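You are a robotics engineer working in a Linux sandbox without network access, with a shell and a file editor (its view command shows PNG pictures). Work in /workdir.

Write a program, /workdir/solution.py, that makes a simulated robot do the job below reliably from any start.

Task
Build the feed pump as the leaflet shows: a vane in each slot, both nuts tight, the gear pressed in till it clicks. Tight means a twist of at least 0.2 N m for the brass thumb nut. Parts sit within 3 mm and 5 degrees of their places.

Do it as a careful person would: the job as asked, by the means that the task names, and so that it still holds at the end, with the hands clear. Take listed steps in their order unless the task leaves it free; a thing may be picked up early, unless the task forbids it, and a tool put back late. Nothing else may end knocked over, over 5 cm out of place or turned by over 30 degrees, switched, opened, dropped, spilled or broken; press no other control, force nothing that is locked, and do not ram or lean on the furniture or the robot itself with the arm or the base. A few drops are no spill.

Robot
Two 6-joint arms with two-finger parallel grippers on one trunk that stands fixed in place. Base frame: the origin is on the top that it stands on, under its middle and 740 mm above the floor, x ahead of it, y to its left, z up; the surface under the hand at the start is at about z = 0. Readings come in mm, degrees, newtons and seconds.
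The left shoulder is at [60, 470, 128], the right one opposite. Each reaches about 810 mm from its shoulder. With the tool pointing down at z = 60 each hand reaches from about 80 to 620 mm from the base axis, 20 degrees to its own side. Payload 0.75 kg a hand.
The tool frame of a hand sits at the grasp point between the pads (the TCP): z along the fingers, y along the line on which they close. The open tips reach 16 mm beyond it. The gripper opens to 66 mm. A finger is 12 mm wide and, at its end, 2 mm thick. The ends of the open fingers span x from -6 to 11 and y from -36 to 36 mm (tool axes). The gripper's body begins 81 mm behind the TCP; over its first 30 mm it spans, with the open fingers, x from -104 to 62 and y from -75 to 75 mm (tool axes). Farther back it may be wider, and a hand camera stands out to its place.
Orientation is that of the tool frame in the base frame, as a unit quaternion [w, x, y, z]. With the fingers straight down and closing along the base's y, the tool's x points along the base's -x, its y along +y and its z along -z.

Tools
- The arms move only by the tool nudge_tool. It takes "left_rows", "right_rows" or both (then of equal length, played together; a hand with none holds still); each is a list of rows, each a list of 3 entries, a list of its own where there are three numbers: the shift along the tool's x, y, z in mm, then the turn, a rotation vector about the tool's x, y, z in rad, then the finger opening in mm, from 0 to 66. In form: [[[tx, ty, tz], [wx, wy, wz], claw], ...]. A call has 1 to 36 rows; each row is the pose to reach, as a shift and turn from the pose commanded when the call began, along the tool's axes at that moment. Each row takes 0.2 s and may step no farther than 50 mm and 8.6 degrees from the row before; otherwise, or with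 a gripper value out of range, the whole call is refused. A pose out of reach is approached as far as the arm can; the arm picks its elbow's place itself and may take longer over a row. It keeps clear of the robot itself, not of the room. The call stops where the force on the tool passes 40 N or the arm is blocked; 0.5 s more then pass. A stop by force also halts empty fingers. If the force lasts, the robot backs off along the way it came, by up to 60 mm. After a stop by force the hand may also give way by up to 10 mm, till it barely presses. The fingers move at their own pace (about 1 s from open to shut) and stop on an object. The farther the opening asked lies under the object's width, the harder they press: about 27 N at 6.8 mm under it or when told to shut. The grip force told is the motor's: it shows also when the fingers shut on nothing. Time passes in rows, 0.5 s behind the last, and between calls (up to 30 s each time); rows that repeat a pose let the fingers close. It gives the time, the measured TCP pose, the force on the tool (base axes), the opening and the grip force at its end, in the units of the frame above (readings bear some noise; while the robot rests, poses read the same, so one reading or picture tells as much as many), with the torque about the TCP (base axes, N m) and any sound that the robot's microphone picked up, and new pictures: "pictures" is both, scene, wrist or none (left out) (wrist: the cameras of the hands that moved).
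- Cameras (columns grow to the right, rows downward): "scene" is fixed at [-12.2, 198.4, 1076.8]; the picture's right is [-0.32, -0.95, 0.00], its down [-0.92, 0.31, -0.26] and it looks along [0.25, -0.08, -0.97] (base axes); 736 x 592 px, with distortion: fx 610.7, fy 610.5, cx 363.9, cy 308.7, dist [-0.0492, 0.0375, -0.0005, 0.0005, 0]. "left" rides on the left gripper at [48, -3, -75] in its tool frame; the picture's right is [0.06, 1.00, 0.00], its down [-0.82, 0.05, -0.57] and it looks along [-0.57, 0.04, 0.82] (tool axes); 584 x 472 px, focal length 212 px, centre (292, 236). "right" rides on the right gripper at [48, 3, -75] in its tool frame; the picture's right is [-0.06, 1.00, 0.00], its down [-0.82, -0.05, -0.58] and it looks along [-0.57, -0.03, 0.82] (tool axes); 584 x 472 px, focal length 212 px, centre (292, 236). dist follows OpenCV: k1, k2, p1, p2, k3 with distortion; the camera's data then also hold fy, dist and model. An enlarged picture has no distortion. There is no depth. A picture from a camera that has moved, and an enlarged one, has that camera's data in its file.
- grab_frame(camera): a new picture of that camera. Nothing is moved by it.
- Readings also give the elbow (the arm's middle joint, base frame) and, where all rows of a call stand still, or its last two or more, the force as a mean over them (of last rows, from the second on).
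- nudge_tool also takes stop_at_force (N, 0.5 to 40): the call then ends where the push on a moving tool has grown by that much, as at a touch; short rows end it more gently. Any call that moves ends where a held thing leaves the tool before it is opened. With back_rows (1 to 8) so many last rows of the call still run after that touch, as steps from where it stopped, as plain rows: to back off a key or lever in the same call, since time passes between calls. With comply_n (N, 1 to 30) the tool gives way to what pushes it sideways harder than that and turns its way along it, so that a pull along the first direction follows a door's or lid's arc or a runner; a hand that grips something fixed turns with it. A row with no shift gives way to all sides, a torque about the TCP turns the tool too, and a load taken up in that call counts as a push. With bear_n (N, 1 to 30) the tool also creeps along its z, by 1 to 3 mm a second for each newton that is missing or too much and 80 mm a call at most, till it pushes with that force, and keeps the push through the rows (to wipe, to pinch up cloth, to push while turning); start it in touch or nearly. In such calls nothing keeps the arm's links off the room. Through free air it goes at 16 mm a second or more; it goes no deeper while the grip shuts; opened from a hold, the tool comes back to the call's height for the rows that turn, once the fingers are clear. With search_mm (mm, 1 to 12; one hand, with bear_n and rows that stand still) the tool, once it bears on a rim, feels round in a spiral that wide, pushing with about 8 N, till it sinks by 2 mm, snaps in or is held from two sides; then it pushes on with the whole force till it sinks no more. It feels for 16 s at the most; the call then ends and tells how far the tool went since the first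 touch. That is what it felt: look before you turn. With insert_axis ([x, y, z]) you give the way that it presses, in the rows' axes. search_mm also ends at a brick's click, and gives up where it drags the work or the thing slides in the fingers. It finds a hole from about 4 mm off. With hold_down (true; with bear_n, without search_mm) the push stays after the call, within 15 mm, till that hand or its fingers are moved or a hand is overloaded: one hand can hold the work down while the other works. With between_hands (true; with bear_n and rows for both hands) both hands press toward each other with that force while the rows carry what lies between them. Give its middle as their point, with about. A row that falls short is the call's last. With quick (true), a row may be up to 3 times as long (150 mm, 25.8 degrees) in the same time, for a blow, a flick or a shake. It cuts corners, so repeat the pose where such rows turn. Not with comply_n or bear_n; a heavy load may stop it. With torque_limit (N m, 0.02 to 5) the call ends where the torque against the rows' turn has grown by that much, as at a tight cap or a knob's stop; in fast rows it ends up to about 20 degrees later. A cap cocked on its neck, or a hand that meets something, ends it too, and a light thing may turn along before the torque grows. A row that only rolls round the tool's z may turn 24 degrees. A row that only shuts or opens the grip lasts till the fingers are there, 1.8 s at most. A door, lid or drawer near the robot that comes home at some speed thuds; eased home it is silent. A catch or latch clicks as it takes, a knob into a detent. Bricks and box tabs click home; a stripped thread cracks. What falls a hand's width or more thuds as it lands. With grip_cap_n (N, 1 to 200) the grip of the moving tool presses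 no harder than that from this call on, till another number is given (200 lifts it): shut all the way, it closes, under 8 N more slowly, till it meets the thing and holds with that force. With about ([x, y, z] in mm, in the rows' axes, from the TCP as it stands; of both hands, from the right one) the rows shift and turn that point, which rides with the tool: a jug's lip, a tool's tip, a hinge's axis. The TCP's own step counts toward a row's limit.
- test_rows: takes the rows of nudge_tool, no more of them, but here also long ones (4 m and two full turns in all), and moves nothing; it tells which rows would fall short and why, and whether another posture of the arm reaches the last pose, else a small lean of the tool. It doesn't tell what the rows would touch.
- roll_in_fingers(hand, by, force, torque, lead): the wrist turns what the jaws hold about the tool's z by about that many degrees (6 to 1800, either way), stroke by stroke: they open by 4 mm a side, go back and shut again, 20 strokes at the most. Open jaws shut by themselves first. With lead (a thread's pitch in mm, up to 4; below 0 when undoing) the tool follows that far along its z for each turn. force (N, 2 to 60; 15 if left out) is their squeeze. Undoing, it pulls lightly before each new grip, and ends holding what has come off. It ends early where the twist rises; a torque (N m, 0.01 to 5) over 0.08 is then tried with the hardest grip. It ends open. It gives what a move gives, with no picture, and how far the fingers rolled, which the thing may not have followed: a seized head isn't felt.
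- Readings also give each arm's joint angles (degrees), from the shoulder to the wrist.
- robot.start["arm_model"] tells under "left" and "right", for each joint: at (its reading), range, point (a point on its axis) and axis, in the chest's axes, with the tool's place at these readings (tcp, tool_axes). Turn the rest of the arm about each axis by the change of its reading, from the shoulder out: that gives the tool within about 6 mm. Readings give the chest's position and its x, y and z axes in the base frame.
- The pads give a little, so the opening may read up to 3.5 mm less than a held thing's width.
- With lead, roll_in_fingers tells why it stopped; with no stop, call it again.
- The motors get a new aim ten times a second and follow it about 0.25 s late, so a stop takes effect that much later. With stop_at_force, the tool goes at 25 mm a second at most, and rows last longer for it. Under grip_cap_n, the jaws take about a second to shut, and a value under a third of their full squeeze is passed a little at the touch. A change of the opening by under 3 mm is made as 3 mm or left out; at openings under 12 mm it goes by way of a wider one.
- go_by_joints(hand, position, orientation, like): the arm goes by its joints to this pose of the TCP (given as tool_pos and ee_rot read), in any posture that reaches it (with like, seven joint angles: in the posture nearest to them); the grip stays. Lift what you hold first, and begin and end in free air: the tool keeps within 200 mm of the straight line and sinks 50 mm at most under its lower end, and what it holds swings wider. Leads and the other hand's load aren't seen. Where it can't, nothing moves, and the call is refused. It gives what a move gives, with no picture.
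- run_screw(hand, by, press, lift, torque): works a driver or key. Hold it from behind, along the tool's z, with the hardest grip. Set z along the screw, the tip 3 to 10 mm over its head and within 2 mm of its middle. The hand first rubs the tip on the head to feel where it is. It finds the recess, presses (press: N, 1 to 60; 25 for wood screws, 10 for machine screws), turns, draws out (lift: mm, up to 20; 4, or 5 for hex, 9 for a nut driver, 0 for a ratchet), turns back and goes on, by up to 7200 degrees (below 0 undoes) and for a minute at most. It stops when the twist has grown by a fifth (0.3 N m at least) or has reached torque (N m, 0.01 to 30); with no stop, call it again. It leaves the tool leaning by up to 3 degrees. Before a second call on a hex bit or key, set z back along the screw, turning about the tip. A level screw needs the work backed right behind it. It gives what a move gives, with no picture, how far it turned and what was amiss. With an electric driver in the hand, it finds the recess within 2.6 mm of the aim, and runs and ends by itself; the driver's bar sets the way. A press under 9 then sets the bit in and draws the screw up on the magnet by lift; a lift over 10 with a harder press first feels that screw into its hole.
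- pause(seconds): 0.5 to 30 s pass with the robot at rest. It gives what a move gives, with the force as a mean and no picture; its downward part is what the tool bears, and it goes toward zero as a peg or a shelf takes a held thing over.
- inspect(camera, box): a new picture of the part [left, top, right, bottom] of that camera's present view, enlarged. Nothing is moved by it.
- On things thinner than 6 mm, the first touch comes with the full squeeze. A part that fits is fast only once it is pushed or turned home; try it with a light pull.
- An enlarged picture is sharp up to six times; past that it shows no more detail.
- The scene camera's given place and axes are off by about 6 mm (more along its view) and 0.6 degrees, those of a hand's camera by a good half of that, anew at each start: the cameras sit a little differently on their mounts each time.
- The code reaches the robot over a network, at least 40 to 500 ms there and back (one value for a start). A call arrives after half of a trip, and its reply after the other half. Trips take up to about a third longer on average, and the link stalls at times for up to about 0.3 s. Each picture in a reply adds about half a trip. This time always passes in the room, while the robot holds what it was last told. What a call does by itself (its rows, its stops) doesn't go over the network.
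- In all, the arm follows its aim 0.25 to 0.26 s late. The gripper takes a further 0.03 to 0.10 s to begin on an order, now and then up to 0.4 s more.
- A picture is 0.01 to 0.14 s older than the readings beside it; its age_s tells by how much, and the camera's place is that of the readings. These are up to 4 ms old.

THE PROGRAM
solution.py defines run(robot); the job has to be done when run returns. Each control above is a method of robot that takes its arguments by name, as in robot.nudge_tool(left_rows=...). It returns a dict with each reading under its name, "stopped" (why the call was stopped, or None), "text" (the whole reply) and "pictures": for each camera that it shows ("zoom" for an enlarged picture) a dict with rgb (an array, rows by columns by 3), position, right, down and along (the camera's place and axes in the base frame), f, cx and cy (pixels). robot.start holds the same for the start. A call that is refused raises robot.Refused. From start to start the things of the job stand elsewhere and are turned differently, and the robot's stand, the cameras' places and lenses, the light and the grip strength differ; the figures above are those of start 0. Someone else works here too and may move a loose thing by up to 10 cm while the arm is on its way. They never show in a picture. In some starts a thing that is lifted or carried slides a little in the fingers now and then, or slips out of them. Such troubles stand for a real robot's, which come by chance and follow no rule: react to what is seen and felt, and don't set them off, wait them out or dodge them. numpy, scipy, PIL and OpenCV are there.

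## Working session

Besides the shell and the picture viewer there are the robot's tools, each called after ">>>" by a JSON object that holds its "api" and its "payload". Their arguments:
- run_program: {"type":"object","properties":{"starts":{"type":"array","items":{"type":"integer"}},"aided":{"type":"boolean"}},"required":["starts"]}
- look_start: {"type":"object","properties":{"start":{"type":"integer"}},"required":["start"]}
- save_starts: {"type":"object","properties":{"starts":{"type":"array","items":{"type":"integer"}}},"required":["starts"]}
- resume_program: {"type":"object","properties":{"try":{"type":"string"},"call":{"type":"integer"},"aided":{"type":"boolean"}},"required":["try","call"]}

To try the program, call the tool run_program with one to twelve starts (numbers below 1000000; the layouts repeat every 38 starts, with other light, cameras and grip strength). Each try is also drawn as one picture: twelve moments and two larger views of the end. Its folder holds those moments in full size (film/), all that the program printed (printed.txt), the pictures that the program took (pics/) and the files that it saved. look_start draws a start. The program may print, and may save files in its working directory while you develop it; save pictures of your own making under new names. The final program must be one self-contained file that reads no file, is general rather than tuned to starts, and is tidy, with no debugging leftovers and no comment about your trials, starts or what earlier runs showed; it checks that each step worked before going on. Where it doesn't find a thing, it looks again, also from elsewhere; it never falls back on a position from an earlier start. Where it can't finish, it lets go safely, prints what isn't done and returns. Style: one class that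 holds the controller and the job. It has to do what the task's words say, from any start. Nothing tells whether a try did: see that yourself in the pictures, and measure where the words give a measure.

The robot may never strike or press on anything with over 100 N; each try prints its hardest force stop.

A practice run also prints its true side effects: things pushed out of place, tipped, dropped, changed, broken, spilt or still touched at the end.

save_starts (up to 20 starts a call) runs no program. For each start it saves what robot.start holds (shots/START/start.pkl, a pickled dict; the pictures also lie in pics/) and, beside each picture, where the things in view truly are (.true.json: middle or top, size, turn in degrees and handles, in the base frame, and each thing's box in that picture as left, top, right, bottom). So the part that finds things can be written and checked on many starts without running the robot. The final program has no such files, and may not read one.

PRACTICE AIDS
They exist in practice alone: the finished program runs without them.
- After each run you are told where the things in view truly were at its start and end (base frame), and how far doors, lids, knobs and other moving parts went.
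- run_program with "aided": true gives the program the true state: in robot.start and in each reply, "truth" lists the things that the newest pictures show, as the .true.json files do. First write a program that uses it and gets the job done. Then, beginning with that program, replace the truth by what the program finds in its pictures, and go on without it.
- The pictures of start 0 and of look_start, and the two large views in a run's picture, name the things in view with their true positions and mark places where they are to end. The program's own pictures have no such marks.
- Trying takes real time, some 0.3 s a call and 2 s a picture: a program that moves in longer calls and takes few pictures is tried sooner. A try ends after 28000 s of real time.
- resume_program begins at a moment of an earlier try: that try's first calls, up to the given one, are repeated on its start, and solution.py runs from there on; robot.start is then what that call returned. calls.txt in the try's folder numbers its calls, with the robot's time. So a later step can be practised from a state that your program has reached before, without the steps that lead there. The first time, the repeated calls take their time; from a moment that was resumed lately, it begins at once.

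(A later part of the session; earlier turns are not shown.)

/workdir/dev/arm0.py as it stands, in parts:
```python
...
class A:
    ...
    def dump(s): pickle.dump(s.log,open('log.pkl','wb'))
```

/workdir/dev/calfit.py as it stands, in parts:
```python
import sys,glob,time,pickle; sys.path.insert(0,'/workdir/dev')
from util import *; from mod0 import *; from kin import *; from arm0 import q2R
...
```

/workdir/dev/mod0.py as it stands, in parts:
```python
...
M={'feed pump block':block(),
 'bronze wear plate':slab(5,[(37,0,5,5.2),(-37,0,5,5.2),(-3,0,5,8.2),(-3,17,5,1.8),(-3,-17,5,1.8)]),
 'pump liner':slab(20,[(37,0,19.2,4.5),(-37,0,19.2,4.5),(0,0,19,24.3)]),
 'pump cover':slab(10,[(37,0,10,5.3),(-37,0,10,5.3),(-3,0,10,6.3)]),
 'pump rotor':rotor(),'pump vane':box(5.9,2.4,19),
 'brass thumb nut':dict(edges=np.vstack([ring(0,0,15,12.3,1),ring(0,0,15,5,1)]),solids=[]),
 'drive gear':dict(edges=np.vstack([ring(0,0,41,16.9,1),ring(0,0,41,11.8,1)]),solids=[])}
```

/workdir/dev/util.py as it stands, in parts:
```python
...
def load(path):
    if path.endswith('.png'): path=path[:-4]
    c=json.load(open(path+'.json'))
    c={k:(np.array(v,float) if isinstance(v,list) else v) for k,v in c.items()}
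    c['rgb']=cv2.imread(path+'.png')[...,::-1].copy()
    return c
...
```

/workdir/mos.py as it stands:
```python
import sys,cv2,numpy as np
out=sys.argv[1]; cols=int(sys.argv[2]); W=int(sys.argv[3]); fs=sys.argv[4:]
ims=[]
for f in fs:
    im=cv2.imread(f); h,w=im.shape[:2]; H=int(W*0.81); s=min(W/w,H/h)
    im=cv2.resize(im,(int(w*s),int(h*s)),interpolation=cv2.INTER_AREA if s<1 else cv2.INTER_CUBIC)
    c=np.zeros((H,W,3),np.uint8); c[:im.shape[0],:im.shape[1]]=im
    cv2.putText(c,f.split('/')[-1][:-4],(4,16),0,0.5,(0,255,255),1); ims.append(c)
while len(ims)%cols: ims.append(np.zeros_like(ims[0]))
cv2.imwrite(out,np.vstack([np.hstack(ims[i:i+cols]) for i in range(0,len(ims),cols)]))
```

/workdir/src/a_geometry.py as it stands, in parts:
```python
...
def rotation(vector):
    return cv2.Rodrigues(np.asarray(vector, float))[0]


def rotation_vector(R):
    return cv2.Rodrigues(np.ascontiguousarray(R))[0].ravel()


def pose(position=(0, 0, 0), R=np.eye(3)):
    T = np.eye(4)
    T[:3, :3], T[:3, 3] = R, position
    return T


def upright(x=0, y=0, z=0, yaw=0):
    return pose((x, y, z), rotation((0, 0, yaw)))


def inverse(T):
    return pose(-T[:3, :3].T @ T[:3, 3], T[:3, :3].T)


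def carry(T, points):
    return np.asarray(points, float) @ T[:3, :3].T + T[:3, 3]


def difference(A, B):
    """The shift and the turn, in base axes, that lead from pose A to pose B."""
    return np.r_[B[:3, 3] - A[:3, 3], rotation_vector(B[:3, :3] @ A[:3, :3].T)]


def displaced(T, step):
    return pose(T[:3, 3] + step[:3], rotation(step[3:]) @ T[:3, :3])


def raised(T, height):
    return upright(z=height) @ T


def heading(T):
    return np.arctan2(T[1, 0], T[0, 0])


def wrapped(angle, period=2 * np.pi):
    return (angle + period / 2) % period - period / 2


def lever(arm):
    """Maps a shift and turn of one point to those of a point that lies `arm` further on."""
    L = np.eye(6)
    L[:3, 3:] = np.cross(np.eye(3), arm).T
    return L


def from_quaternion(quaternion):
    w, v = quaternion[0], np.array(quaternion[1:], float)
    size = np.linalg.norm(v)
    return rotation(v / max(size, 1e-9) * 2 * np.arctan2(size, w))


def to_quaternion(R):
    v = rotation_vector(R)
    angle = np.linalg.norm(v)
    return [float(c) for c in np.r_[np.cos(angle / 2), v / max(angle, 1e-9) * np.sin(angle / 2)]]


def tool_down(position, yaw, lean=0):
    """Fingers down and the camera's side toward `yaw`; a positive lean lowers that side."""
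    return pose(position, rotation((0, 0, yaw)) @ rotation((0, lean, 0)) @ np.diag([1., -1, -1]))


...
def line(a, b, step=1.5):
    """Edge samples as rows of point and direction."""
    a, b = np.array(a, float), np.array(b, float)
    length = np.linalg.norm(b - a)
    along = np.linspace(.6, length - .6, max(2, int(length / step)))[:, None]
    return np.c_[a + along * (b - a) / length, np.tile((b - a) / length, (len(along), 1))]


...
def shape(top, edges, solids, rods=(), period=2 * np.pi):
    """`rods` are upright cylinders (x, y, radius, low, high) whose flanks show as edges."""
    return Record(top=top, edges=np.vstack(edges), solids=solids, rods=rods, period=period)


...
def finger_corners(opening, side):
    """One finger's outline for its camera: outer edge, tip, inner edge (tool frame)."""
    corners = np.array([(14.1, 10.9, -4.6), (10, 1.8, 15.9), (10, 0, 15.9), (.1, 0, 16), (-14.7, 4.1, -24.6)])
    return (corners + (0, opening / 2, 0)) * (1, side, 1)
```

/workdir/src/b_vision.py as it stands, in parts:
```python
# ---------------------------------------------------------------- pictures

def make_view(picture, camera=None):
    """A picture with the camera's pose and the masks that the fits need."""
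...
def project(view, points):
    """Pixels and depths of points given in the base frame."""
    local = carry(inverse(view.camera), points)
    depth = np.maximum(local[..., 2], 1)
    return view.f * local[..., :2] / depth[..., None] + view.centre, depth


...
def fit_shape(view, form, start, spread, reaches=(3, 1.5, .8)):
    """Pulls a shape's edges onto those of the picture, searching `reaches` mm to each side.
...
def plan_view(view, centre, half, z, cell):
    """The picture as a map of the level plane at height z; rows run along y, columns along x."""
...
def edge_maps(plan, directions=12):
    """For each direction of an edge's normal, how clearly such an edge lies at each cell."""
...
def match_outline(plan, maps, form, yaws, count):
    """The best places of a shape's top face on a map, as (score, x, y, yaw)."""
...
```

```bash
cd /workdir; python - <<'E'
import pickle,numpy as np,json,glob
np.set_printoptions(suppress=True,linewidth=200,precision=0)
rows=[]
for s in range(38):
    th={}
    for f in glob.glob(f'shots/{s}/pics/*.true.json'):
        for t in json.load(open(f))['things']: th[t['name']]=t
    t=th['feed pump block']; c=np.array(t['centre'][:2]); a=np.radians(t['yaw']); d=np.array([np.cos(a),np.sin(a)])
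    D=[[np.linalg.norm(c+k*d-b) for k in(-37,0,37)] for b in([60,470],[60,-470])]
    rows.append((D[0][1],s,c,t['yaw'],np.array(D).ravel()))
rows.sort(key=lambda r:-r[0])
for r in rows[:12]+rows[-4:]: print(*r[1:])
st=pickle.load(open('shots/1/start.pkl','rb')); print(st['arm_model']['left']); print(st['text'][:1500])
E
```

```text
8 [317. -42.] -91.0 [540. 573. 606. 532. 499. 468.]
10 [287. -30.] 106.0 [586. 549. 513. 469. 495. 523.]
33 [264. -28.] 177.0 [555. 538. 523. 502. 487. 474.]
19 [332.  38.] 124.0 [547. 510. 474. 560. 576. 594.]
12 [301.  25.] -84.0 [472. 506. 540. 582. 551. 520.]
11 [319.  36.] -81.0 [471. 505. 540. 599. 568. 539.]
34 [404. 128.] 107.0 [518. 485. 453. 665. 690. 716.]
30 [300.  50.] -90.0 [452. 484. 516. 607. 573. 539.]
28 [352.  85.] 176.0 [508. 483. 460. 643. 627. 613.]
18 [271.  39.] 74.0 [508. 480. 453. 514. 551. 588.]
23 [334.  86.] -95.0 [444. 472. 500. 654. 620. 586.]
29 [353. 104.] -25.0 [436. 469. 502. 644. 644. 647.]
32 [ 91. 232.] 0.0 [238. 240. 248. 702. 703. 705.]
21 [248. 341.] 52.0 [229. 228. 233. 799. 833. 866.]
31 [168. 292.] 163.0 [237. 208. 182. 765. 770. 776.]
9 [258. 495.] 38.0 [ 169.  200.  232.  957.  985. 1014.]
{'at': [48.97, -1.71, 0.0, 75.84, 0.1, 106.49, 48.93], 'range': [[-175.0, 175.0], [-104.0, 70.0], [0.0, 0.0], [2.0, 178.0], [-175.0, 175.0], [-105.0, 126.0], [-175.0, 175.0]], 'point': [[60.0, 470.0, -48.0], [60.0, 470.0, 0.0], [60.0, 470.0, 0.0], [93.2, 431.8, 301.7], [219.5, 286.7, 356.3], [282.7, 214.2, 383.7], [281.8, 214.9, 278.9]], 'axis': [[0.0, 0.0, -1.0], [0.7543, 0.6565, 0.0], [0.0, 0.0, 0.0], [0.7543, 0.6565, 0.0], [-0.6315, 0.7256, -0.2734], [0.7546, 0.6561, -0.0017], [0.0084, -0.0072, 0.9999]], 'slides': [False, False, False, False, False, False, False], 'tcp': [281.1, 215.6, 184.0], 'tool_axes': [[-1.0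, 0.0003, 0.0076], [0.0003, 1.0, 0.0071], [-0.0076, 0.0072, -0.9999]]}
t: 0.0
left_tool_pos: [280.8, 215.9, 312.0]
left_ee_rot: [-0.003, 0.0, 1.0, 0.003]
left_ft_force: [0.6, 1.0, 0.7]
left_wrist_torque: [-0.01, 0.0, 0.01]
left_gripper_width: 65.9
left_grasp_force: 0.2
left_joint angles: [49.0, -1.7, 0.0, 75.8, 0.1, 106.5, 48.9]
left_elbow: [93.0, 432.1, 430.0]
right_tool_pos: [339.9, -99.8, 250.6]
right_ee_rot: [-0.004, -0.001, 1.0, -0.006]
right_ft_force: [-0.8, -0.5, 0.3]
right_wrist_torque: [0.01, -0.04, -0.02]
right_gripper_width: 65.9
right_grasp_force: 0.1
right_joint angles: [52.9, 23.8, 0.0, 52.4, 0.0, 104.7, 52.8]
right_elbow: [166.1, -329.8, 379.0]
chest position: [-0.2, 0.1, 127.9]
chest axes: [[1.0, 0.0004, 0.0], [-0.0004, 1.0, 0.0], [0.0, 0.0, 1.0]]
```

```bash
cd /workdir; cat runs/009_start1/pics/005_left.json; echo; cat runs/009_start1/pics/006_zoom.json; echo;  cat runs/004_start1/pics/000_scene.json; echo; cat runs/004_start1/pics/003_zoom.json; echo; python - <<'E'
import pickle,numpy as np
d=pickle.load(open('runs/010_start1/data.pkl','rb'))
for k,v in d.items():
    print(k,type(v),len(v))
v=[x for x in d.values() if isinstance(x,list)][0]
for x in v[:7]: print([ (type(y).__name__, y if isinstance(y,(str,int,float)) else list(y.keys())[:4] if isinstance(y,dict) else '') for y in x] if not isinstance(x,dict) else x.keys())
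E
```

```text
{"position": [433.1, 116.6, 149.4], "right": [-0.0589, 0.9981, 0.0126], "down": [0.8274, 0.0417, 0.5601], "along": [0.5585, 0.0434, -0.8284], "f": 212.5, "cx": 292.0, "cy": 236.0, "age_s": 0.028}
{"position": [433.1, 116.6, 149.3], "right": [-0.0588, 0.9981, 0.0126], "down": [0.8274, 0.0417, 0.56], "along": [0.5584, 0.0434, -0.8284], "f": 928.7, "cx": 252.7, "cy": 887.2, "age_s": 0.045}
{"position": [63.3, -98.3, 941.1], "right": [0.6059, -0.7956, 0.0], "down": [-0.7557, -0.5755, -0.3127], "along": [0.2487, 0.1894, -0.9499], "f": 623.1, "cx": 363.9, "cy": 308.7, "fy": 622.9, "dist": [-0.0492, 0.0375, -0.0005, 0.0005, 0], "model": "radial", "age_s": 0.022}
{"position": [63.3, -98.3, 941.1], "right": [0.6059, -0.7956, 0.0], "down": [-0.7557, -0.5755, -0.3127], "along": [0.2487, 0.1894, -0.9499], "f": 3000.9, "cx": -584.4, "cy": 1113.7, "age_s": 0.035}
start <class 'dict'> 24
data <class 'list'> 52
dict_keys(['tag', 'h', 'r', 'pic'])
dict_keys(['tag', 'h', 'r', 'pic'])
dict_keys(['tag', 'h', 'r', 'pic'])
dict_keys(['tag', 'h', 'r', 'pic'])
dict_keys(['tag', 'h', 'r', 'pic'])
dict_keys(['tag', 'h', 'r', 'pic'])
dict_keys(['tag', 'h', 'r', 'pic'])
```

```bash
cd /workdir; cat > src/c_arm.py <<'E'
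# ---------------------------------------------------------------- the controller

ARM_ERRORS = np.r_[np.array([1.5, 1.5, 1.5, 3, 3, 3]) * DEG, 10, 10, 10]
LOCAL_ERRORS = np.r_[1., 1., 1., np.full(3, .35 * DEG)]
FIT_ERRORS = np.r_[.12, .12, .4, .25 * DEG, .25 * DEG, .12 * DEG]
JOINT_SAG = np.array([0, -.55, .1, 0, -.2, 0]) * DEG
JOINT_FRICTION = np.array([.22, 1., .6, .25, .35, .15]) * DEG
JOINT_SCATTER = np.array([.03, .15, .07, .05, .06, .05]) * DEG
CAMERA_MOUNTS = {'left': pose((47.95, -2.9, -74.7), rotation((-.4895, -.4613, 1.459))),
                 'right': pose((47.95, 2.9, -74.7), rotation((-.4684, -.4975, 1.5738)))}
PICTURE_SIZE = np.array([584, 472])
TIP = np.array([5., 0, 16])
OPEN = 66


class PumpBuilder:
    """Finds the parts, keeps the arms calibrated against them and builds the pump.

    One Kalman filter holds what the arms' readings hide (joint offsets, a shift of the base and
    an error that fades with motion) together with the place and heading of each thing.
    """

    def __init__(self, robot):
        self.robot = robot
        self.reply = robot.start
        self.state, self.spread = np.zeros(0), np.zeros((0, 0))
        self.things = []
        self.arms = [self.make_arm(hand) for hand in HANDS]

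    # ------------------------------------------------------------ kinematics

    def make_arm(self, hand):
        model, chest = self.robot.start['arm_model'][hand], np.array(self.robot.start['chest position'])
        axes = np.array(model['axis'])[JOINTS]
        arm = Record(hand=hand, zero=np.array(model['at'])[JOINTS] * DEG,
                     limits=np.array(model['range'])[JOINTS] * DEG,
                     axes=axes / np.linalg.norm(axes, axis=1)[:, None],
                     points=np.array(model['point'])[JOINTS] + chest,
                     home=pose(chest + model['tcp'], rotation(rotation_vector(np.array(model['tool_axes']).T))),
                     slot=self.add_unknowns(np.r_[ARM_ERRORS, LOCAL_ERRORS]), mount=CAMERA_MOUNTS[hand],
                     lag=np.c_[JOINT_SAG, JOINT_FRICTION], opening=OPEN, held=None, grip=None, in_step=False,
                     lag_spread=np.array([np.diag([f, .3 * f]) ** 2 for f in JOINT_FRICTION]),
                     focal=self.robot.start['pictures'][hand]['f'])
        arm.joints = arm.zero.copy()
        arm.looked_from = arm.aim = arm.zero.copy()
        return arm

    def chain(self, arm, joints):
        """The tool's pose and its Jacobian."""
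        R, shift, axes, points = np.eye(3), np.zeros(3), [], []
        for axis, point, angle in zip(arm.axes, arm.points, joints - arm.zero):
            axes.append(R @ axis)
            points.append(R @ point + shift)
            R = R @ rotation(axis * angle)
            shift = points[-1] - R @ point
        T = pose(shift, R) @ arm.home
        return T, np.vstack([np.cross(axes, T[:3, 3] - np.array(points)).T, np.transpose(axes)])

    def true_chain(self, arm, joints):
        errors = self.state[arm.slot]
        T, jacobian = self.chain(arm, joints + errors[:6])
        return displaced(T, errors[9:] + np.r_[errors[6:9], 0, 0, 0]), jacobian

    def tool(self, arm):
        """Where the tool truly is."""
        return self.true_chain(arm, arm.joints)[0]

    def iterate(self, chain, arm, target, joints):
        for _ in range(25):
            T, jacobian = chain(arm, joints)
            error = difference(T, target)
            if np.abs(error * (1, 1, 1, 200, 200, 200)).max() < .01:
                return joints
            step = np.linalg.lstsq(jacobian, error, rcond=None)[0]
            joints = joints + step / max(1, np.abs(step).max() / .4)
        return None

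    def bearing(self, arm, position):
        """Direction and distance of a place from the arm's waist."""
        x, y = np.asarray(position)[:2] - arm.points[0, :2]
        return np.arctan2(y, x), np.hypot(x, y)

    def solve(self, arm, target):
        """The joint readings at which the tool truly has this pose, or None."""
        swing = wrapped(self.bearing(arm, target[:3, 3])[0] - self.bearing(arm, arm.home[:3, 3])[0])
        seed = np.array([arm.zero[0] + swing * arm.axes[0, 2], 25 * DEG, 85 * DEG, 0, 70 * DEG, arm.zero[5]])
        seed[5] += wrapped(heading(target) - heading(arm.home) - swing) * np.sign(arm.axes[5, 2])
        joints = self.iterate(self.true_chain, arm, target, seed)
        if joints is None:
            return None
        joints = wrapped(joints)
        room = np.minimum(joints - arm.limits[:, 0], arm.limits[:, 1] - joints)
        return joints if room.min() > 3 * DEG and joints[2] > 22 * DEG and abs(joints[3]) < 1.2 else None

    def leaned(self, arm, target, angle):
        """The pose with the fingers swung outward from the arm's waist, about their tips."""
        around, tip = self.bearing(arm, target[:3, 3])[0], pose(carry(target, TIP))
        return tip @ pose(R=rotation(angle * np.array([np.sin(around), -np.cos(around), 0]))) @ inverse(tip) @ target

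    def solve_loosely(self, arm, target):
        """Like `solve`, but the tool may lean as far as it has to."""
        for angle in (0, 4, -6, 8, 12, -14, 17, 23, 30):
            joints = self.solve(arm, self.leaned(arm, target, angle * DEG))
            if joints is not None:
                return joints
        return None

    # ------------------------------------------------------------ motion

    def note(self, reply):
        self.reply = reply
        for arm in self.arms:
            read = pose(reply[arm.hand + '_tool_pos'], from_quaternion(reply[arm.hand + '_ee_rot']))
            joints = np.array(reply[arm.hand + '_joint angles'])[JOINTS] * DEG
            T, jacobian = self.chain(arm, joints)
            weights = np.r_[np.full(3, 1 / .07 ** 2), np.full(3, 1 / (.05 * DEG) ** 2)]
            normal = jacobian.T * weights @ jacobian + np.eye(6) / (.05 * DEG) ** 2
            arm.joints = joints + np.linalg.solve(normal, jacobian.T * weights @ difference(T, read))
        return reply

    def width(self, arm):
        return self.reply[arm.hand + '_gripper_width']

    def get_in_step(self, arm):
        """Rows count from the last order, which a stop leaves unknown; this gives a known one."""
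        arm.aim = arm.joints + arm.lag[:, 0]
        T = self.chain(arm, arm.aim)[0]
        like = np.insert(arm.aim / DEG, 2, 0).tolist()
        self.note(self.robot.go_by_joints(hand=arm.hand, position=T[:3, 3].tolist(),
                                          orientation=to_quaternion(T[:3, :3]), like=like))
        arm.in_step = True

    def play(self, arm, aims, **options):
        """Sends joint aims as rows; false if the robot stopped short."""
        for first in range(0, len(aims), 36):
            batch, back = aims[first:first + 36], inverse(self.chain(arm, arm.aim)[0])
            steps = [back @ self.chain(arm, aim)[0] for aim in batch]
            rows = [[T[:3, 3].tolist(), rotation_vector(T[:3, :3]).tolist(), float(arm.opening)] for T in steps]
            self.note(self.robot.nudge_tool(**{arm.hand + '_rows': rows}, **options))
            arm.aim = batch[-1]
            if self.reply['stopped']:
                arm.aim, arm.in_step = arm.joints + arm.lag[:, 0], False
                return False
        return True

    def rows_between(self, arm, start, end, pace):
        step = difference(self.chain(arm, start)[0], self.chain(arm, end)[0])
        jacobian = self.chain(arm, (start + end) / 2)[1]
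        travel = np.maximum(np.abs(step), np.abs(jacobian @ (end - start)))
        count = max(np.linalg.norm(travel[:3]) / pace, np.linalg.norm(travel[3:]) / (7 * DEG), 1)
        return list(np.linspace(start, end, int(np.ceil(count)) + 1)[1:])

    def drive(self, arm, stations, pace=35, free=True, **options):
        """Leads the joints through these readings, each with a lead that overcomes its friction."""
        aims, last, before = [], arm.joints, arm.joints
        for station in stations:
            sense = np.clip((station - last) / (.01 * DEG), -1, 1)
            lead = arm.lag[:, 0] + sense * arm.lag[:, 1]
            aims += self.rows_between(arm, aims[-1] if aims else arm.aim, station + lead, pace)
            last, moved = station, station - last
        pushed = aims[-1]
        done = self.play(arm, aims + [pushed] * 3 + [last + arm.lag[:, 0]], **options)
        if done and free:
            self.learn_lag(arm, pushed - arm.joints, sense, arm.joints - before)
        return done

    def learn_lag(self, arm, lag, sense, moved):
        """Tracks each joint's sag and friction from how far it has stayed behind its aim."""
        for j in np.flatnonzero(np.abs(sense) > .99):
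            slope, size = np.array([1, sense[j]]), JOINT_FRICTION[j]
            surprise = lag[j] - slope @ arm.lag[j]
            if abs(moved[j]) < .01 * DEG and surprise * sense[j] < 0:
                continue
            arm.lag_spread[j] += np.diag([.06 + min(.4, 2 * abs(moved[j])), .05]) ** 2 * size ** 2
            gain = arm.lag_spread[j] @ slope / (slope @ arm.lag_spread[j] @ slope + (.06 * size) ** 2)
            arm.lag[j] += gain * surprise
            arm.lag[j, 1] = np.clip(arm.lag[j, 1], .3 * size, 2.5 * size)
            arm.lag_spread[j] -= np.outer(gain, slope @ arm.lag_spread[j])

    def miss(self, arm, target, point):
        """How far a point of the tool is from where the target pose has it, and the Jacobian of that."""
        T, jacobian = self.true_chain(arm, arm.joints)
        return difference(T @ pose(point), target @ pose(point)), lever(T[:3, :3] @ point) @ jacobian

    def settle(self, arm, target, point=TIP, within=(.4, 1., .6 * DEG), tries=6, free=True):
        """Trims the pose till `point` is `within` (sideways, in height, in turn) of its place.

        Small steps of a joint scatter, so each round moves only the joints that are worth it.
        """
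        weights = 1 / np.repeat(within, (2, 1, 3))
        for attempt in range(tries + 1):
            error, jacobian = self.miss(arm, target, point)
            error, jacobian = error * weights, jacobian * weights[:, None]
            if max(np.hypot(*error[:2]), abs(error[2]), np.linalg.norm(error[3:])) < 1:
                return True
            if attempt == tries:
                return False
            options = []
            for chosen in (list(c) for n in range(1, 7) for c in combinations(range(6), n)):
                step = np.zeros(6)
                step[chosen] = np.linalg.lstsq(jacobian[:, chosen], error, rcond=None)[0]
                scatter = (jacobian[:, chosen] * JOINT_SCATTER[chosen]) ** 2
                options.append((((error - jacobian @ step) ** 2).sum() + .3 * scatter.sum(), step))
            if not self.drive(arm, [arm.joints + min(options, key=lambda o: o[0])[1]], free=free):
                return False

    def glide(self, arm, target, pace=20, **options):
        """A straight move of the tool; it leans only where it could not reach otherwise."""
        start = self.tool(arm)
        step = difference(start, target)
        count = int(max(np.linalg.norm(step[:3]) / 25, np.linalg.norm(step[3:]) / (15 * DEG))) + 1
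        stations = [self.solve_loosely(arm, displaced(start, step * (k + 1) / count)) for k in range(count)]
        if stations[-1] is None:
            return False
        return self.drive(arm, [s for s in stations if s is not None], pace, **options)

    def set_fingers(self, arm, opening, **options):
        arm.opening = float(np.clip(opening, 0, OPEN))
        return self.play(arm, [arm.aim], **options)

    # ------------------------------------------------------------ the filter

    def add_unknowns(self, errors):
        count = len(self.state)
        self.state = np.r_[self.state, np.zeros(len(errors))]
        self.spread = np.pad(self.spread, (0, len(errors)))
        slot = np.arange(count, len(self.state))
        self.spread[slot, slot] = np.square(errors)
        return slot

    def add_thing(self, kind):
        thing = Record(kind=kind, form=SHAPES[kind], slot=self.add_unknowns(np.ones(4)), known=False, fitted=False)
        self.things.append(thing)
        return thing

    def put(self, thing, T, error, turn_error):
        """Forgets what was known of a thing's place and takes this one."""
        self.state[thing.slot] = *T[:3, 3], heading(T)
        self.spread[thing.slot], self.spread[:, thing.slot] = 0, 0
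        self.spread[thing.slot, thing.slot] = np.square([error, error, .2, turn_error])
        thing.known = True

    def place_of(self, thing):
        return upright(*self.state[thing.slot])

    def fade_local_error(self, arm, keep=None):
        if keep is None:
            keep = np.exp(-np.sum(((arm.joints - arm.looked_from) / (.5, .5, .5, .5, .5, 1.5)) ** 2) - .002)
        local, arm.looked_from = arm.slot[9:], arm.joints
        self.state[local] *= keep
        self.spread[local] *= keep
        self.spread[:, local] *= keep
        self.spread[local, local] += (1 - keep ** 2) * LOCAL_ERRORS ** 2

    def sighting_slopes(self, arm, thing):
        """How the unknowns shift the pose at which this arm's camera sees a thing."""
        T, jacobian = self.true_chain(arm, arm.joints)
        to_thing = lever(self.place_of(thing)[:3, 3] - T[:3, 3])
        slopes = np.zeros((6, len(self.state)))
        slopes[:, arm.slot] = -to_thing @ np.c_[jacobian, np.eye(6)[:, :3], np.eye(6)]
        slopes[[0, 1, 2, 5], thing.slot] = 1
        return slopes

    def absorb(self, arm, thing, fit):
        slopes = self.sighting_slopes(arm, thing)
        expected = slopes @ self.spread @ slopes.T + fit.spread + np.diag(FIT_ERRORS ** 2)
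        gain = self.spread @ slopes.T @ np.linalg.inv(expected)
        self.state += gain @ difference(self.place_of(thing), fit.pose)
        self.spread -= gain @ expected @ gain.T

    # ------------------------------------------------------------ looking

    def photograph(self, arm, points=None):
        """A view from the hand's camera, enlarged to show these points."""
        camera = self.tool(arm) @ arm.mount
        if points is None:
            picture = self.robot.grab_frame(camera=arm.hand)['pictures'][arm.hand]
        else:
            whole = Record(camera=camera, f=arm.focal, centre=PICTURE_SIZE / 2)
            pixels = np.clip(project(whole, points)[0], 0, PICTURE_SIZE)
            size = np.clip((np.ptp(pixels, axis=0) / PICTURE_SIZE).max(), 1 / 6, 1) * PICTURE_SIZE
            corner = np.clip((pixels.min(0) + pixels.max(0) - size) / 2, 0, PICTURE_SIZE - size)
            box = np.rint(np.r_[corner, corner + size]).astype(int).tolist()
            picture = self.robot.inspect(camera=arm.hand, box=box)['pictures']['zoom']
        view = make_view(picture, camera)
        for side in (-1, 1):
            corners = project(view, carry(self.tool(arm), finger_corners(self.width(arm), side)))[0]
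            ends = [corners[k] + 40 * (corners[k] - corners[near]) for k, near in ((4, 3), (0, 1))]
            wedge = np.rint(np.vstack([corners, ends])).astype(np.int32)
            cv2.fillPoly(view.free, [wedge], 0)
            cv2.polylines(view.free, [wedge], True, 0, int(4 + view.f / 80))
        return view

    def surroundings(self, thing, T, margin):
        """Corners of a box that holds the thing at pose T with a margin."""
        low, high = thing.form.edges[:, :3].min(0) - (margin, margin, 0), thing.form.edges[:, :3].max(0)
        high = high + (margin, margin, 0)
        return carry(T, [(x, y, z) for x in (low[0], high[0]) for y in (low[1], high[1]) for z in (low[2], high[2])])

    def occluders(self, arm, but=None):
        solids = [(self.place_of(t), t.form.solids) for t in self.things
                  if t.known and t is not but and all(t is not a.held for a in self.arms)]
        if arm.held is not None and arm.held is not but:
            solids.append((self.tool(arm) @ arm.grip, arm.held.form.solids))
        return solids

    def calibrate_camera(self, arm):
        """Finds the camera's place on the hand from the open fingers' edges."""
        edges = []
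        for side in (-1, 1):
            corners = finger_corners(self.width(arm), side)
            edges += [line(a, b, .7) for a, b in zip(corners, corners[1:])]
        fingers, T = shape(0, edges, []), self.tool(arm)
        view = self.photograph(arm, carry(T, [(14, -52, 14), (14, 52, 14), (-16, -48, -24), (-16, 48, -24)]))
        view.free[:] = 1
        turning = lever(-T[:3, :3] @ arm.mount[:3, 3])
        spread = turning @ np.diag(np.r_[4., 4, 4, np.full(3, .5 * DEG)] ** 2) @ turning.T
        starts = [T @ pose((x, y, 0)) for x in (-4, 0, 4) for y in (-4, 0, 4)]
        fit = max((fit_shape(view, fingers, start, spread, (5, 2.5, 1, .5)) for start in starts), key=lambda f: f.score)
        if fit.score > .7:
            arm.mount = inverse(fit.pose) @ view.camera
        return fit.score > .7

    def sight(self, arm, thing, view=None):
        """Measures a thing where it is expected; false if it isn't seen there."""
        self.fade_local_error(arm)
        slopes = self.sighting_slopes(arm, thing)
        spread = slopes @ self.spread @ slopes.T + np.diag(FIT_ERRORS ** 2)
        doubt, T = 3 * np.sqrt(spread[0, 0] + spread[1, 1]), self.place_of(thing)
        view = view or self.photograph(arm, self.surroundings(thing, T, 4 + doubt))
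        view.solids = self.occluders(arm, thing)
        starts = [T]
        if doubt > 3:
            size = np.linalg.norm(thing.form.edges[:, :2], axis=1).max()
            plan = plan_view(view, T[:2, 3], [size + doubt + 4] * 2, T[2, 3] + thing.form.top, .2 + size / 60)
            swing = min(3 * np.sqrt(spread[5, 5]), thing.form.period / 2)
            yaws = heading(T) + np.linspace(-swing, swing, 1 + 2 * int(swing / (4 * DEG) + .5)) * (swing > 2 * DEG)
            starts = [upright(x, y, T[2, 3], yaw) for _, x, y, yaw in match_outline(plan, edge_maps(plan), thing.form, yaws, 3)]
        reaches = (6, 3, 1.5, .8) if doubt > 20 else (3, 1.5, .8) if doubt > 3 else (1.5, .8)
        fit = max((fit_shape(view, thing.form, start, 4 * spread, reaches) for start in starts), key=lambda f: f.score * f.seen ** .5)
        if fit.score < .5 or fit.seen < .2:
            return False
        self.absorb(arm, thing, fit)
        return True

    def sight_held(self, arm):
        """Measures how the held thing sits in the fingers; false if it isn't seen there."""
        T = self.tool(arm)
        view = self.photograph(arm, self.surroundings(arm.held, T @ arm.grip, 6))
        axes = np.kron(np.eye(2), T[:3, :3])
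        spread = axes @ np.diag(np.r_[3., .7, 3, 1 * DEG, 4 * DEG, 2 * DEG] ** 2) @ axes.T
        fit = fit_shape(view, arm.held.form, T @ arm.grip, spread)
        if fit.score < .5:
            return False
        arm.grip = inverse(T) @ fit.pose
        return True

E
cat > dev/build.sh <<'E'
#!/bin/bash
cd /workdir; cat src/[a-z]_*.py > pump.py
E
chmod +x dev/build.sh; dev/build.sh
cat > dev/dbg.py <<'E'
import sys,os,pickle,time,numpy as np,cv2
sys.path.insert(0,'/workdir')
import pump
from pump import *
np.set_printoptions(suppress=True,linewidth=220,precision=2)
KIND={'feed pump block':'block','bronze wear plate':'plate','pump liner':'liner','pump cover':'cover','pump rotor':'rotor','pump vane':'vane','brass thumb nut':'nut','drive gear':'gear'}
LOG=[None]; NFIT=[0]; FITS=[]
def log(*a):
    if LOG[0] is None: LOG[0]=open('log.txt','w')
    print(*a,file=LOG[0]); LOG[0].flush()
def d6(v): return np.r_[v[:3],v[3:]/DEG]
_fit=pump.fit_shape
def fit_hook(view,form,start,spread,*a,**k):
    f=_fit(view,form,start,spread,*a,**k); FITS.append((view,form,start,f)); return f
pump.fit_shape=fit_hook
def flush_fits(tag):
    if not FITS: return ''
    view,form,start,f=max(FITS,key=lambda x:x[3].score*x[3].seen**.5); FITS.clear()
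    im=view.rgb.copy(); c=cv2.morphologyEx(view.free,cv2.MORPH_GRADIENT,np.ones((2,2),np.uint8))>0; im[c]=(0,128,255)
    if f.seen:
        for p,g in zip(f.pixels,f.found): cv2.circle(im,(int(p[0]*16),int(p[1]*16)),16,(0,255,0) if g else (255,0,255),-1,cv2.LINE_AA,4)
    NFIT[0]+=1; cv2.imwrite(f'f{NFIT[0]:03d}_{tag}.jpg',im[...,::-1],[1,90])
    return f'#{NFIT[0]} score {f.score:.2f} seen {f.seen:.2f}'
class Counter:
    def __init__(s,robot): s._r=robot; s.n=0; s.start=robot.start; s.Refused=robot.Refused; s.truth=robot.start.get('truth')
    def __getattr__(s,k):
        f=getattr(s._r,k)
        def g(**kw):
            s.n+=1; r=f(**kw)
            if r.get('truth'): s.truth=r['truth']
            if r.get('stopped'): log('   STOP',k,r['stopped'])
            t=r.get('text','')
            for l in t.split('\n'):
                if any(w in l.lower() for w in('sound','click','thud','heard')): log('   HEARD',l)
            return r
        return g
class Debug(PumpBuilder):
    def __init__(s,robot):
        super().__init__(Counter(robot))
    def say(s,*a): log(f'[{s.robot.n} t{s.reply["t"]:.0f}]',*a)
    def calibrate_camera(s,arm):
        ok=super().calibrate_camera(arm); s.say('mount',arm.hand,ok,flush_fits('mount'),d6(difference(CAMERA_MOUNTS[arm.hand],arm.mount))); return ok
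    def absorb(s,arm,thing,fit):
        s.inn=d6(difference(s.place_of(thing),fit.pose)); super().absorb(arm,thing,fit)
    def sight(s,arm,thing,*a,**k):
        s.inn=None; ok=super().sight(arm,thing,*a,**k); x=s.state[thing.slot]
        s.say('sight',arm.hand,thing.kind,bool(ok),flush_fits(thing.kind),'inn',s.inn,'at',np.r_[x[:3],x[3]/DEG]); return ok
    def sight_held(s,arm,*a,**k):
        g=arm.grip; ok=super().sight_held(arm,*a,**k)
        s.say('held',arm.held.kind,ok,flush_fits('held'),'change',d6(difference(g,arm.grip)),'w',s.width(arm)); return ok
    def settle(s,arm,target,point=TIP,*a,**k):
        n=s.robot.n; e0=d6(s.miss(arm,target,point)[0]); ok=super().settle(arm,target,point,*a,**k)
        s.say('settle',ok,s.robot.n-n,e0,'->',d6(s.miss(arm,target,point)[0])); return ok
    def checkpoint(s,name):
        d={k:v for k,v in s.__dict__.items() if k!='robot'}; d['reply']={k:v for k,v in s.reply.items() if k!='pictures'}
        pickle.dump((s.robot.n,d),open(f'cp_{name}.pkl','wb')); s.say('CHECKPOINT',name)
    def restore(s,path):
        s.robot.n,d=pickle.load(open(path,'rb')); s.__dict__.update(d)
        for t in s.things: t.form=SHAPES[t.kind]
    @classmethod
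    def resumed(c,robot,path):
        s=c.__new__(c); s.robot=Counter(robot); s.restore(path); return s
    def from_truth(s):
        for t in s.robot.start['truth']:
            if t['name'] in KIND:
                th=s.add_thing(KIND[t['name']]); s.put(th,upright(*t['centre'][:2],t['foot_top_z'][0],t['yaw']*DEG),5,3*DEG)
    def get(s,kind,i=0): return [t for t in s.things if t.kind==kind][i]
    def snap(s,arm,tag,points=None):
        v=s.photograph(arm,points); cv2.imwrite(f's_{tag}.jpg',v.rgb[...,::-1],[1,90])
    def true_things(s,*kinds):
        s.robot.grab_frame(camera='scene')
        for t in s.robot.truth or []:
            if KIND.get(t['name']) in kinds: s.say('   TRUE',KIND[t['name']],t['centre'],t['yaw'],'tilt',t['tilt'],t['foot_top_z'])
E
cat > solution.py <<'E'
import sys; sys.path.insert(0,'/workdir/dev')
from dbg import *
def tip_pose(p,yaw,lean=0): return tool_down(p,yaw,lean)@pose(-TIP)
def hop(b,arm,T,z=135):
    A=b.tool(arm); st=[b.solve_loosely(arm,raised(A,max(0,z-A[2,3]))),b.solve_loosely(arm,raised(T,max(0,z-T[2,3])))]
    b.drive(arm,st+[b.solve_loosely(arm,T)])
def run(robot):
    b=Debug(robot); b.note(robot.start); b.from_truth(); L,R=b.arms
    for a in b.arms:
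        b.get_in_step(a); b.say('step',robot.start[a.hand+'_tool_pos'],b.reply[a.hand+'_tool_pos'],b.chain(a,a.aim)[0][:3,3],b.reply['text'][:200])
        b.calibrate_camera(a)
    b.drive(R,[b.solve(R,tool_down((300,-330,250),np.pi))])
    blk=b.get('block'); B=b.place_of(blk)
    for off,z,dy in(((-10,0),200,0),((-10,0),130,0),((0,-10),130,np.pi/2),((10,0),110,np.pi)):
        hop(b,L,tip_pose(carry(b.place_of(blk),(*off,z)),heading(B)+dy)); b.sight(L,blk)
    b.say(b.state[L.slot][:6]/DEG,b.state[L.slot][6:12],L.lag.T/DEG)
    b.checkpoint('a')
    for kind,w,zt,seat in(('plate',56,-3,30),('liner',56,6,35)):
        t=b.get(kind); P=b.place_of(t)
        hop(b,L,tip_pose(carry(P,(0,0,90)),heading(P))); b.sight(L,t)
        P=b.place_of(t); b.glide(L,tip_pose(carry(P,(0,0,t.form.top+15)),heading(P))); b.sight(L,t)
        P=b.place_of(t); G=tip_pose(carry(P,(3,0,zt)),heading(P))
        b.glide(L,G); b.settle(L,G,within=(.7,1,1*DEG)); b.sight(L,t)
        b.set_fingers(L,0); b.say('closed',b.width(L),b.reply['left_grasp_force'],d6(b.miss(L,G,TIP)[0]))
        L.held=t; L.grip=inverse(b.tool(L))@b.place_of(t); b.sight_held(L)
        b.glide(L,raised(b.tool(L),40)); b.fade_local_error(L,.5); b.sight_held(L); b.say(L.lag.T/DEG)
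        B=b.place_of(blk); goal=lambda z,y=0:b.place_of(blk)@pose((0,y,z))@inverse(L.grip)
        hop(b,L,goal(110,85)); b.snap(L,kind+'side'); b.sight(L,blk); b.sight_held(L)
        b.glide(L,goal(95)); b.glide(L,goal(85)); pt=L.grip[:3,3]; b.settle(L,goal(85),pt); b.snap(L,kind+'over'); b.sight(L,blk)
        b.checkpoint(kind)
        for z in(78,65,50,seat+4,seat-2):
            b.glide(L,goal(z),8,free=False); b.say('down',z,d6(b.miss(L,goal(z),pt)[0]),b.reply['left_ft_force'])
        b.set_fingers(L,66); L.held=None; b.put(t,b.place_of(blk)@pose((0,0,seat)),.5,1*DEG)
        b.glide(L,raised(b.tool(L),70)); b.sight(L,t); b.sight(L,blk); b.true_things(kind,'block')
    b.checkpoint('b')
E
```

```text
(no output)
```

>>> {"api": "run_program", "payload": {"starts": [1], "aided": true}}

```text
start 1: the program ran to its end; ended at 131 s after 86 calls; force stops 1, the hardest at 40 N; side effects: none; picture: runs/012_start1/film.png
truly, at the start (base frame, mm): feed pump block middle [300.0, 100.0, 41.0], turned -90.0 degrees; bronze wear plate middle [393.0, 257.0, 15.0], turned -91.0 degrees; pump liner middle [248.0, 299.0, 10.0], turned -87.0 degrees; pump rotor middle [437.0, 132.0, 20.0], turned 56.0 degrees; pump vane middle [434.0, -129.0, 10.0], turned -114.0 degrees; pump vane middle [163.0, -78.0, 10.0], turned -10.0 degrees; pump vane middle [215.0, 9.0, 10.0], turned 50.0 degrees; pump vane middle [48.0, 54.0, 10.0], turned -28.0 degrees; pump cover middle [139.0, 159.0, 5.0], turned 141.0 degrees; brass thumb nut middle [408.0, 3.0, 8.0], turned -41.0 degrees; brass thumb nut middle [233.0, -48.0, 8.0], turned -77.0 degrees; drive gear middle [381.0, 64.0, 21.0], turned -170.0 degrees; shaft rack middle [370.0, -100.0, 13.0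], turned -90.0 degrees; vane rack middle [290.0, -100.0, 6.0], turned -90.0 degrees; plate rest middle [393.0, 257.0, 6.0], turned -91.0 degrees; leaflet middle [597.0, 129.0, 133.0], turned -86.0 degrees
truly, at the end (base frame, mm): feed pump block middle [301.0, 100.0, 41.0], turned -90.0 degrees; bronze wear plate middle [251.0, 101.0, 35.0], turned -90.0 degrees; pump liner middle [301.0, 100.0, 45.0], turned -90.0 degrees; pump rotor middle [437.0, 132.0, 20.0], turned 56.0 degrees; pump vane middle [434.0, -129.0, 10.0], turned -114.0 degrees; pump vane middle [163.0, -78.0, 10.0], turned -10.0 degrees; pump vane middle [215.0, 9.0, 10.0], turned 50.0 degrees; pump vane middle [48.0, 54.0, 10.0], turned -28.0 degrees; pump cover middle [139.0, 159.0, 5.0], turned 141.0 degrees; brass thumb nut middle [408.0, 3.0, 8.0], turned -41.0 degrees; brass thumb nut middle [233.0, -48.0, 8.0], turned -77.0 degrees; drive gear middle [381.0, 64.0, 21.0], turned -170.0 degrees; plate rest middle [393.0, 257.0, 6.0], turned -91.0 degrees; vane rack middle [290.0, -100.0, 6.0], turned -90.0 degrees; shaft rack middle [370.0, -100.0, 13.0], turned -90.0 degrees; leaflet middle [597.0, 129.0, 133.0], turned -86.0 degrees
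```

```bash
cd /workdir/runs/012_start1; cat log.txt; python ../../mos.py /tmp/l.png 4 400 f0*.jpg
```

```text
[1 t1] step [280.8, 215.9, 312.0] [281.0, 215.6, 311.8] [279.98 216.83 314.76] t: 0.8
left_tool_pos: [281.0, 215.6, 311.8]
left_ee_rot: [-0.003, 0.0, 1.0, 0.003]
left_ft_force: [-0.3, -0.3, 0.1]
left_wrist_torque: [-0.01, -0.04, 0.0]
left_gripper_width: 65.9
left_grasp_force: 0.
[2 t1] mount left True #1 score 0.98 seen 0.98 [-2.55 -0.09  5.28 -0.07  0.01  0.  ]
[3 t2] step [339.9, -99.8, 250.6] [340.0, -99.9, 249.3] [ 339.45 -100.46  254.44] t: 1.9
left_tool_pos: [281.0, 215.7, 311.6]
left_ee_rot: [-0.003, 0.0, 1.0, 0.003]
left_ft_force: [0.5, -0.2, 0.2]
left_wrist_torque: [-0.04, -0.05, -0.01]
left_gripper_width: 65.9
left_grasp_force: 0
[4 t2] mount right True #2 score 0.86 seen 0.99 [-2.69  6.93  7.43  0.68  0.12  1.69]
[7 t9] sight left block True #3 score 0.87 seen 0.92 inn [  4.37 -23.32  -2.63   1.09  -2.07   1.75] at [299.36  96.09   0.   -88.41]
[9 t12] sight left block True #4 score 0.67 seen 1.00 inn [-0.99  3.65  0.03 -0.36 -0.11  0.92] at [299.06  97.26   0.01 -88.11]
[12 t22] sight left block True #5 score 0.62 seen 1.00 inn [-0.48  0.48  0.58 -2.05  0.54  0.24] at [299.38  98.09   0.   -89.17]
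[14 t27] sight left block True #6 score 0.77 seen 1.00 inn [ 0.76  1.35  2.99 -0.68  0.1  -0.3 ] at [299.44  97.94   0.   -88.23]
[14 t27] [-1.17 -0.54 -1.69  0.86  3.85 -1.53] [  2.24   8.26 -11.35  -0.29  -1.54  -1.77] [[ 0.   -1.35 -0.5   0.    0.2  -0.05]
 [ 0.22  0.93  0.55  0.25  0.31  0.15]]
[14 t27] CHECKPOINT a
[16 t34] sight left plate True #7 score 0.91 seen 1.00 inn [ 2.33  1.68  2.03 -1.77 -0.89  2.39] at [393.35 258.32  12.03 -89.38]
[18 t37] sight left plate True #8 score 0.87 seen 1.00 inn [ 1.41 -0.4  -0.33 -0.98 -1.07  0.15] at [392.94 258.82  12.04 -89.27]
[19 t39] settle True 0 [-0.37 -0.44 -0.42  0.03  0.11 -0.13] -> [-0.37 -0.44 -0.42  0.03  0.11 -0.13]
[20 t39] sight left plate True #9 score 0.85 seen 1.00 inn [ 0.03 -0.11 -0.27 -0.51 -0.85  0.02] at [392.54 258.95  12.04 -89.24]
[21 t41] closed 55.7 32.8 [-0.13 -0.47 -0.82 -0.13 -0.17 -0.16]
[22 t41] held plate True #10 score 0.86 seen 0.93 change [ 0.11 -0.53 -0.03  0.62  0.33 -0.07] w 55.7
[24 t44] held plate True #11 score 0.84 seen 0.93 change [ 0.04 -0.01  0.06  0.08 -0.04  0.02] w 55.7
[24 t44] [[ 0.02 -1.27 -0.47  0.1   0.09 -0.01]
 [ 0.25  1.22  0.47  0.15  0.31  0.08]]
[27 t47] sight left block True #12 score 0.76 seen 0.50 inn [-1.25 -0.05 -0.13 -1.84 -0.24  0.5 ] at [298.78  97.64  -0.04 -87.72]
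[28 t47] held plate True #13 score 0.88 seen 0.93 change [-0.04  0.02  0.05 -0.12  0.04 -0.01] w 55.7
[35 t60] settle True 5 [-1.98 -1.53 -0.6  -0.27 -0.16 -0.39] -> [ 0.25  0.27  0.13 -0.01 -0.15  0.09]
[37 t60] sight left block False #14 score 0.82 seen 0.19 inn None at [298.78  97.64  -0.04 -87.72]
[37 t60] CHECKPOINT plate
[38 t63] down 78 [-0.37  1.51 -6.34  0.63  0.45 -0.06] [-1.5, 2.8, 1.8]
[39 t65] down 65 [ -1.22   3.53 -16.07   1.71   0.93   0.15] [-3.9, 5.7, 11.6]
[40 t67] down 50 [ -1.68   4.73 -13.06   1.77   1.03  -0.21] [-0.3, -0.4, 10.9]
   STOP nudge_tool stopped in row 5 (left hand): the held thing left the tool; the commanded pose is now the measured one
[41 t69] down 34 [ 4.37  2.7  -2.82  0.35 -0.19  0.07] [-4.9, 0.3, 3.4]
[42 t71] down 28 [ 4.34  2.75 -8.62  0.59 -0.06  0.24] [-11.7, 5.5, 10.7]
[45 t76] sight left plate False #15 score 0.50 seen 0.86 inn None at [298.78  97.64  29.96 -87.72]
[46 t76] sight left block True #16 score 0.87 seen 0.85 inn [ 1.61  1.13  1.22 -0.17 -0.29 -0.11] at [299.12  97.77  -0.03 -87.89]
[47 t76]    TRUE block [301.0, 100.0, 41.0] -90.0 tilt 0 [0.0, 82.0]
[47 t76]    TRUE plate [295.0, 102.0, 60.0] -90.0 tilt 90 [32.0, 88.0]
[49 t80] sight left liner True #17 score 0.88 seen 1.00 inn [-0.76 -2.85 -1.57 -1.07 -0.52  2.17] at [247.66 297.8   -0.02 -85.08]
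[51 t82] sight left liner True #18 score 0.82 seen 1.00 inn [ 0.47 -0.72 -0.11 -0.77 -0.86  0.52] at [247.45 297.95  -0.02 -84.95]
[57 t92] settle True 5 [-2.94 -1.47 -0.21 -0.09  0.13 -0.04] -> [-0.04  0.65 -0.35  0.01 -0.04  0.31]
[58 t92] sight left liner True #19 score 0.88 seen 0.96 inn [ 0.07 -0.61 -0.41 -0.43 -0.36  0.1 ] at [247.26 298.03  -0.02 -84.92]
[59 t94] closed 55.9 32.4 [ 0.15  0.16 -0.81 -0.11 -0.15  0.15]
[60 t94] held liner True #20 score 0.88 seen 0.87 change [ 0.07  0.   -0.    0.42  0.31 -0.13] w 55.9
[62 t96] held liner True #21 score 0.87 seen 0.87 change [-0.   -0.06  0.07 -0.05  0.    0.18] w 55.9
[62 t96] [[ 0.71 -1.33 -0.46  0.92  0.32  0.32]
 [ 0.33  1.11  0.44  0.27  0.33  0.08]]
[65 t100] sight left block False #22 score 0.47 seen 0.37 inn None at [299.2   98.19  -0.03 -88.21]
[66 t100] held liner True #23 score 0.78 seen 0.88 change [-0.03  0.15  2.88 -0.8  -0.05 -0.02] w 55.9
[74 t115] settle False 6 [-0.23  1.02 -4.93  0.56 -0.01 -0.17] -> [-0.51  1.18 -4.6   0.53  0.28  0.05]
[76 t115] sight left block False #24 score 0.79 seen 0.18 inn None at [299.2   98.19  -0.03 -88.21]
[76 t115] CHECKPOINT liner
[77 t118] down 78 [-0.88  1.37 -9.11  1.05  0.61 -0.01] [0.0, -0.4, 17.3]
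   STOP nudge_tool stopped in row 6 (left hand): the force on the tool passed its limit at 40 N (the readings are from after the stop); the commanded pose is now the measured one
[78 t120] down 65 [ -1.8    2.03 -17.42   1.37   1.     0.11] [-0.2, 2.0, -1.1]
[79 t122] down 50 [-0.91  3.49 -6.97  1.29  0.46 -0.36] [-1.8, -0.1, 3.7]
[80 t125] down 39 [-2.49  3.15 -4.39  0.84  0.63 -0.21] [2.6, -3.9, 10.0]
[81 t127] down 33 [-0.07  2.67 -2.04  0.67  0.22 -0.34] [0.0, -2.5, 1.4]
[84 t131] sight left liner True #25 score 0.73 seen 0.94 inn [ 1.05  0.01  0.16 -1.46  0.31  0.61] at [299.22  98.23  34.97 -87.98]
[85 t131] sight left block True #26 score 0.70 seen 0.71 inn [ 0.89  1.98  1.89 -0.4  -0.37  0.7 ] at [298.75  98.99   0.11 -88.29]
[86 t131]    TRUE block [301.0, 100.0, 41.0] -90.0 tilt 0 [0.0, 82.0]
[86 t131]    TRUE liner [301.0, 100.0, 45.0] -90.0 tilt 5 [33.0, 58.0]
[86 t131] CHECKPOINT b
```

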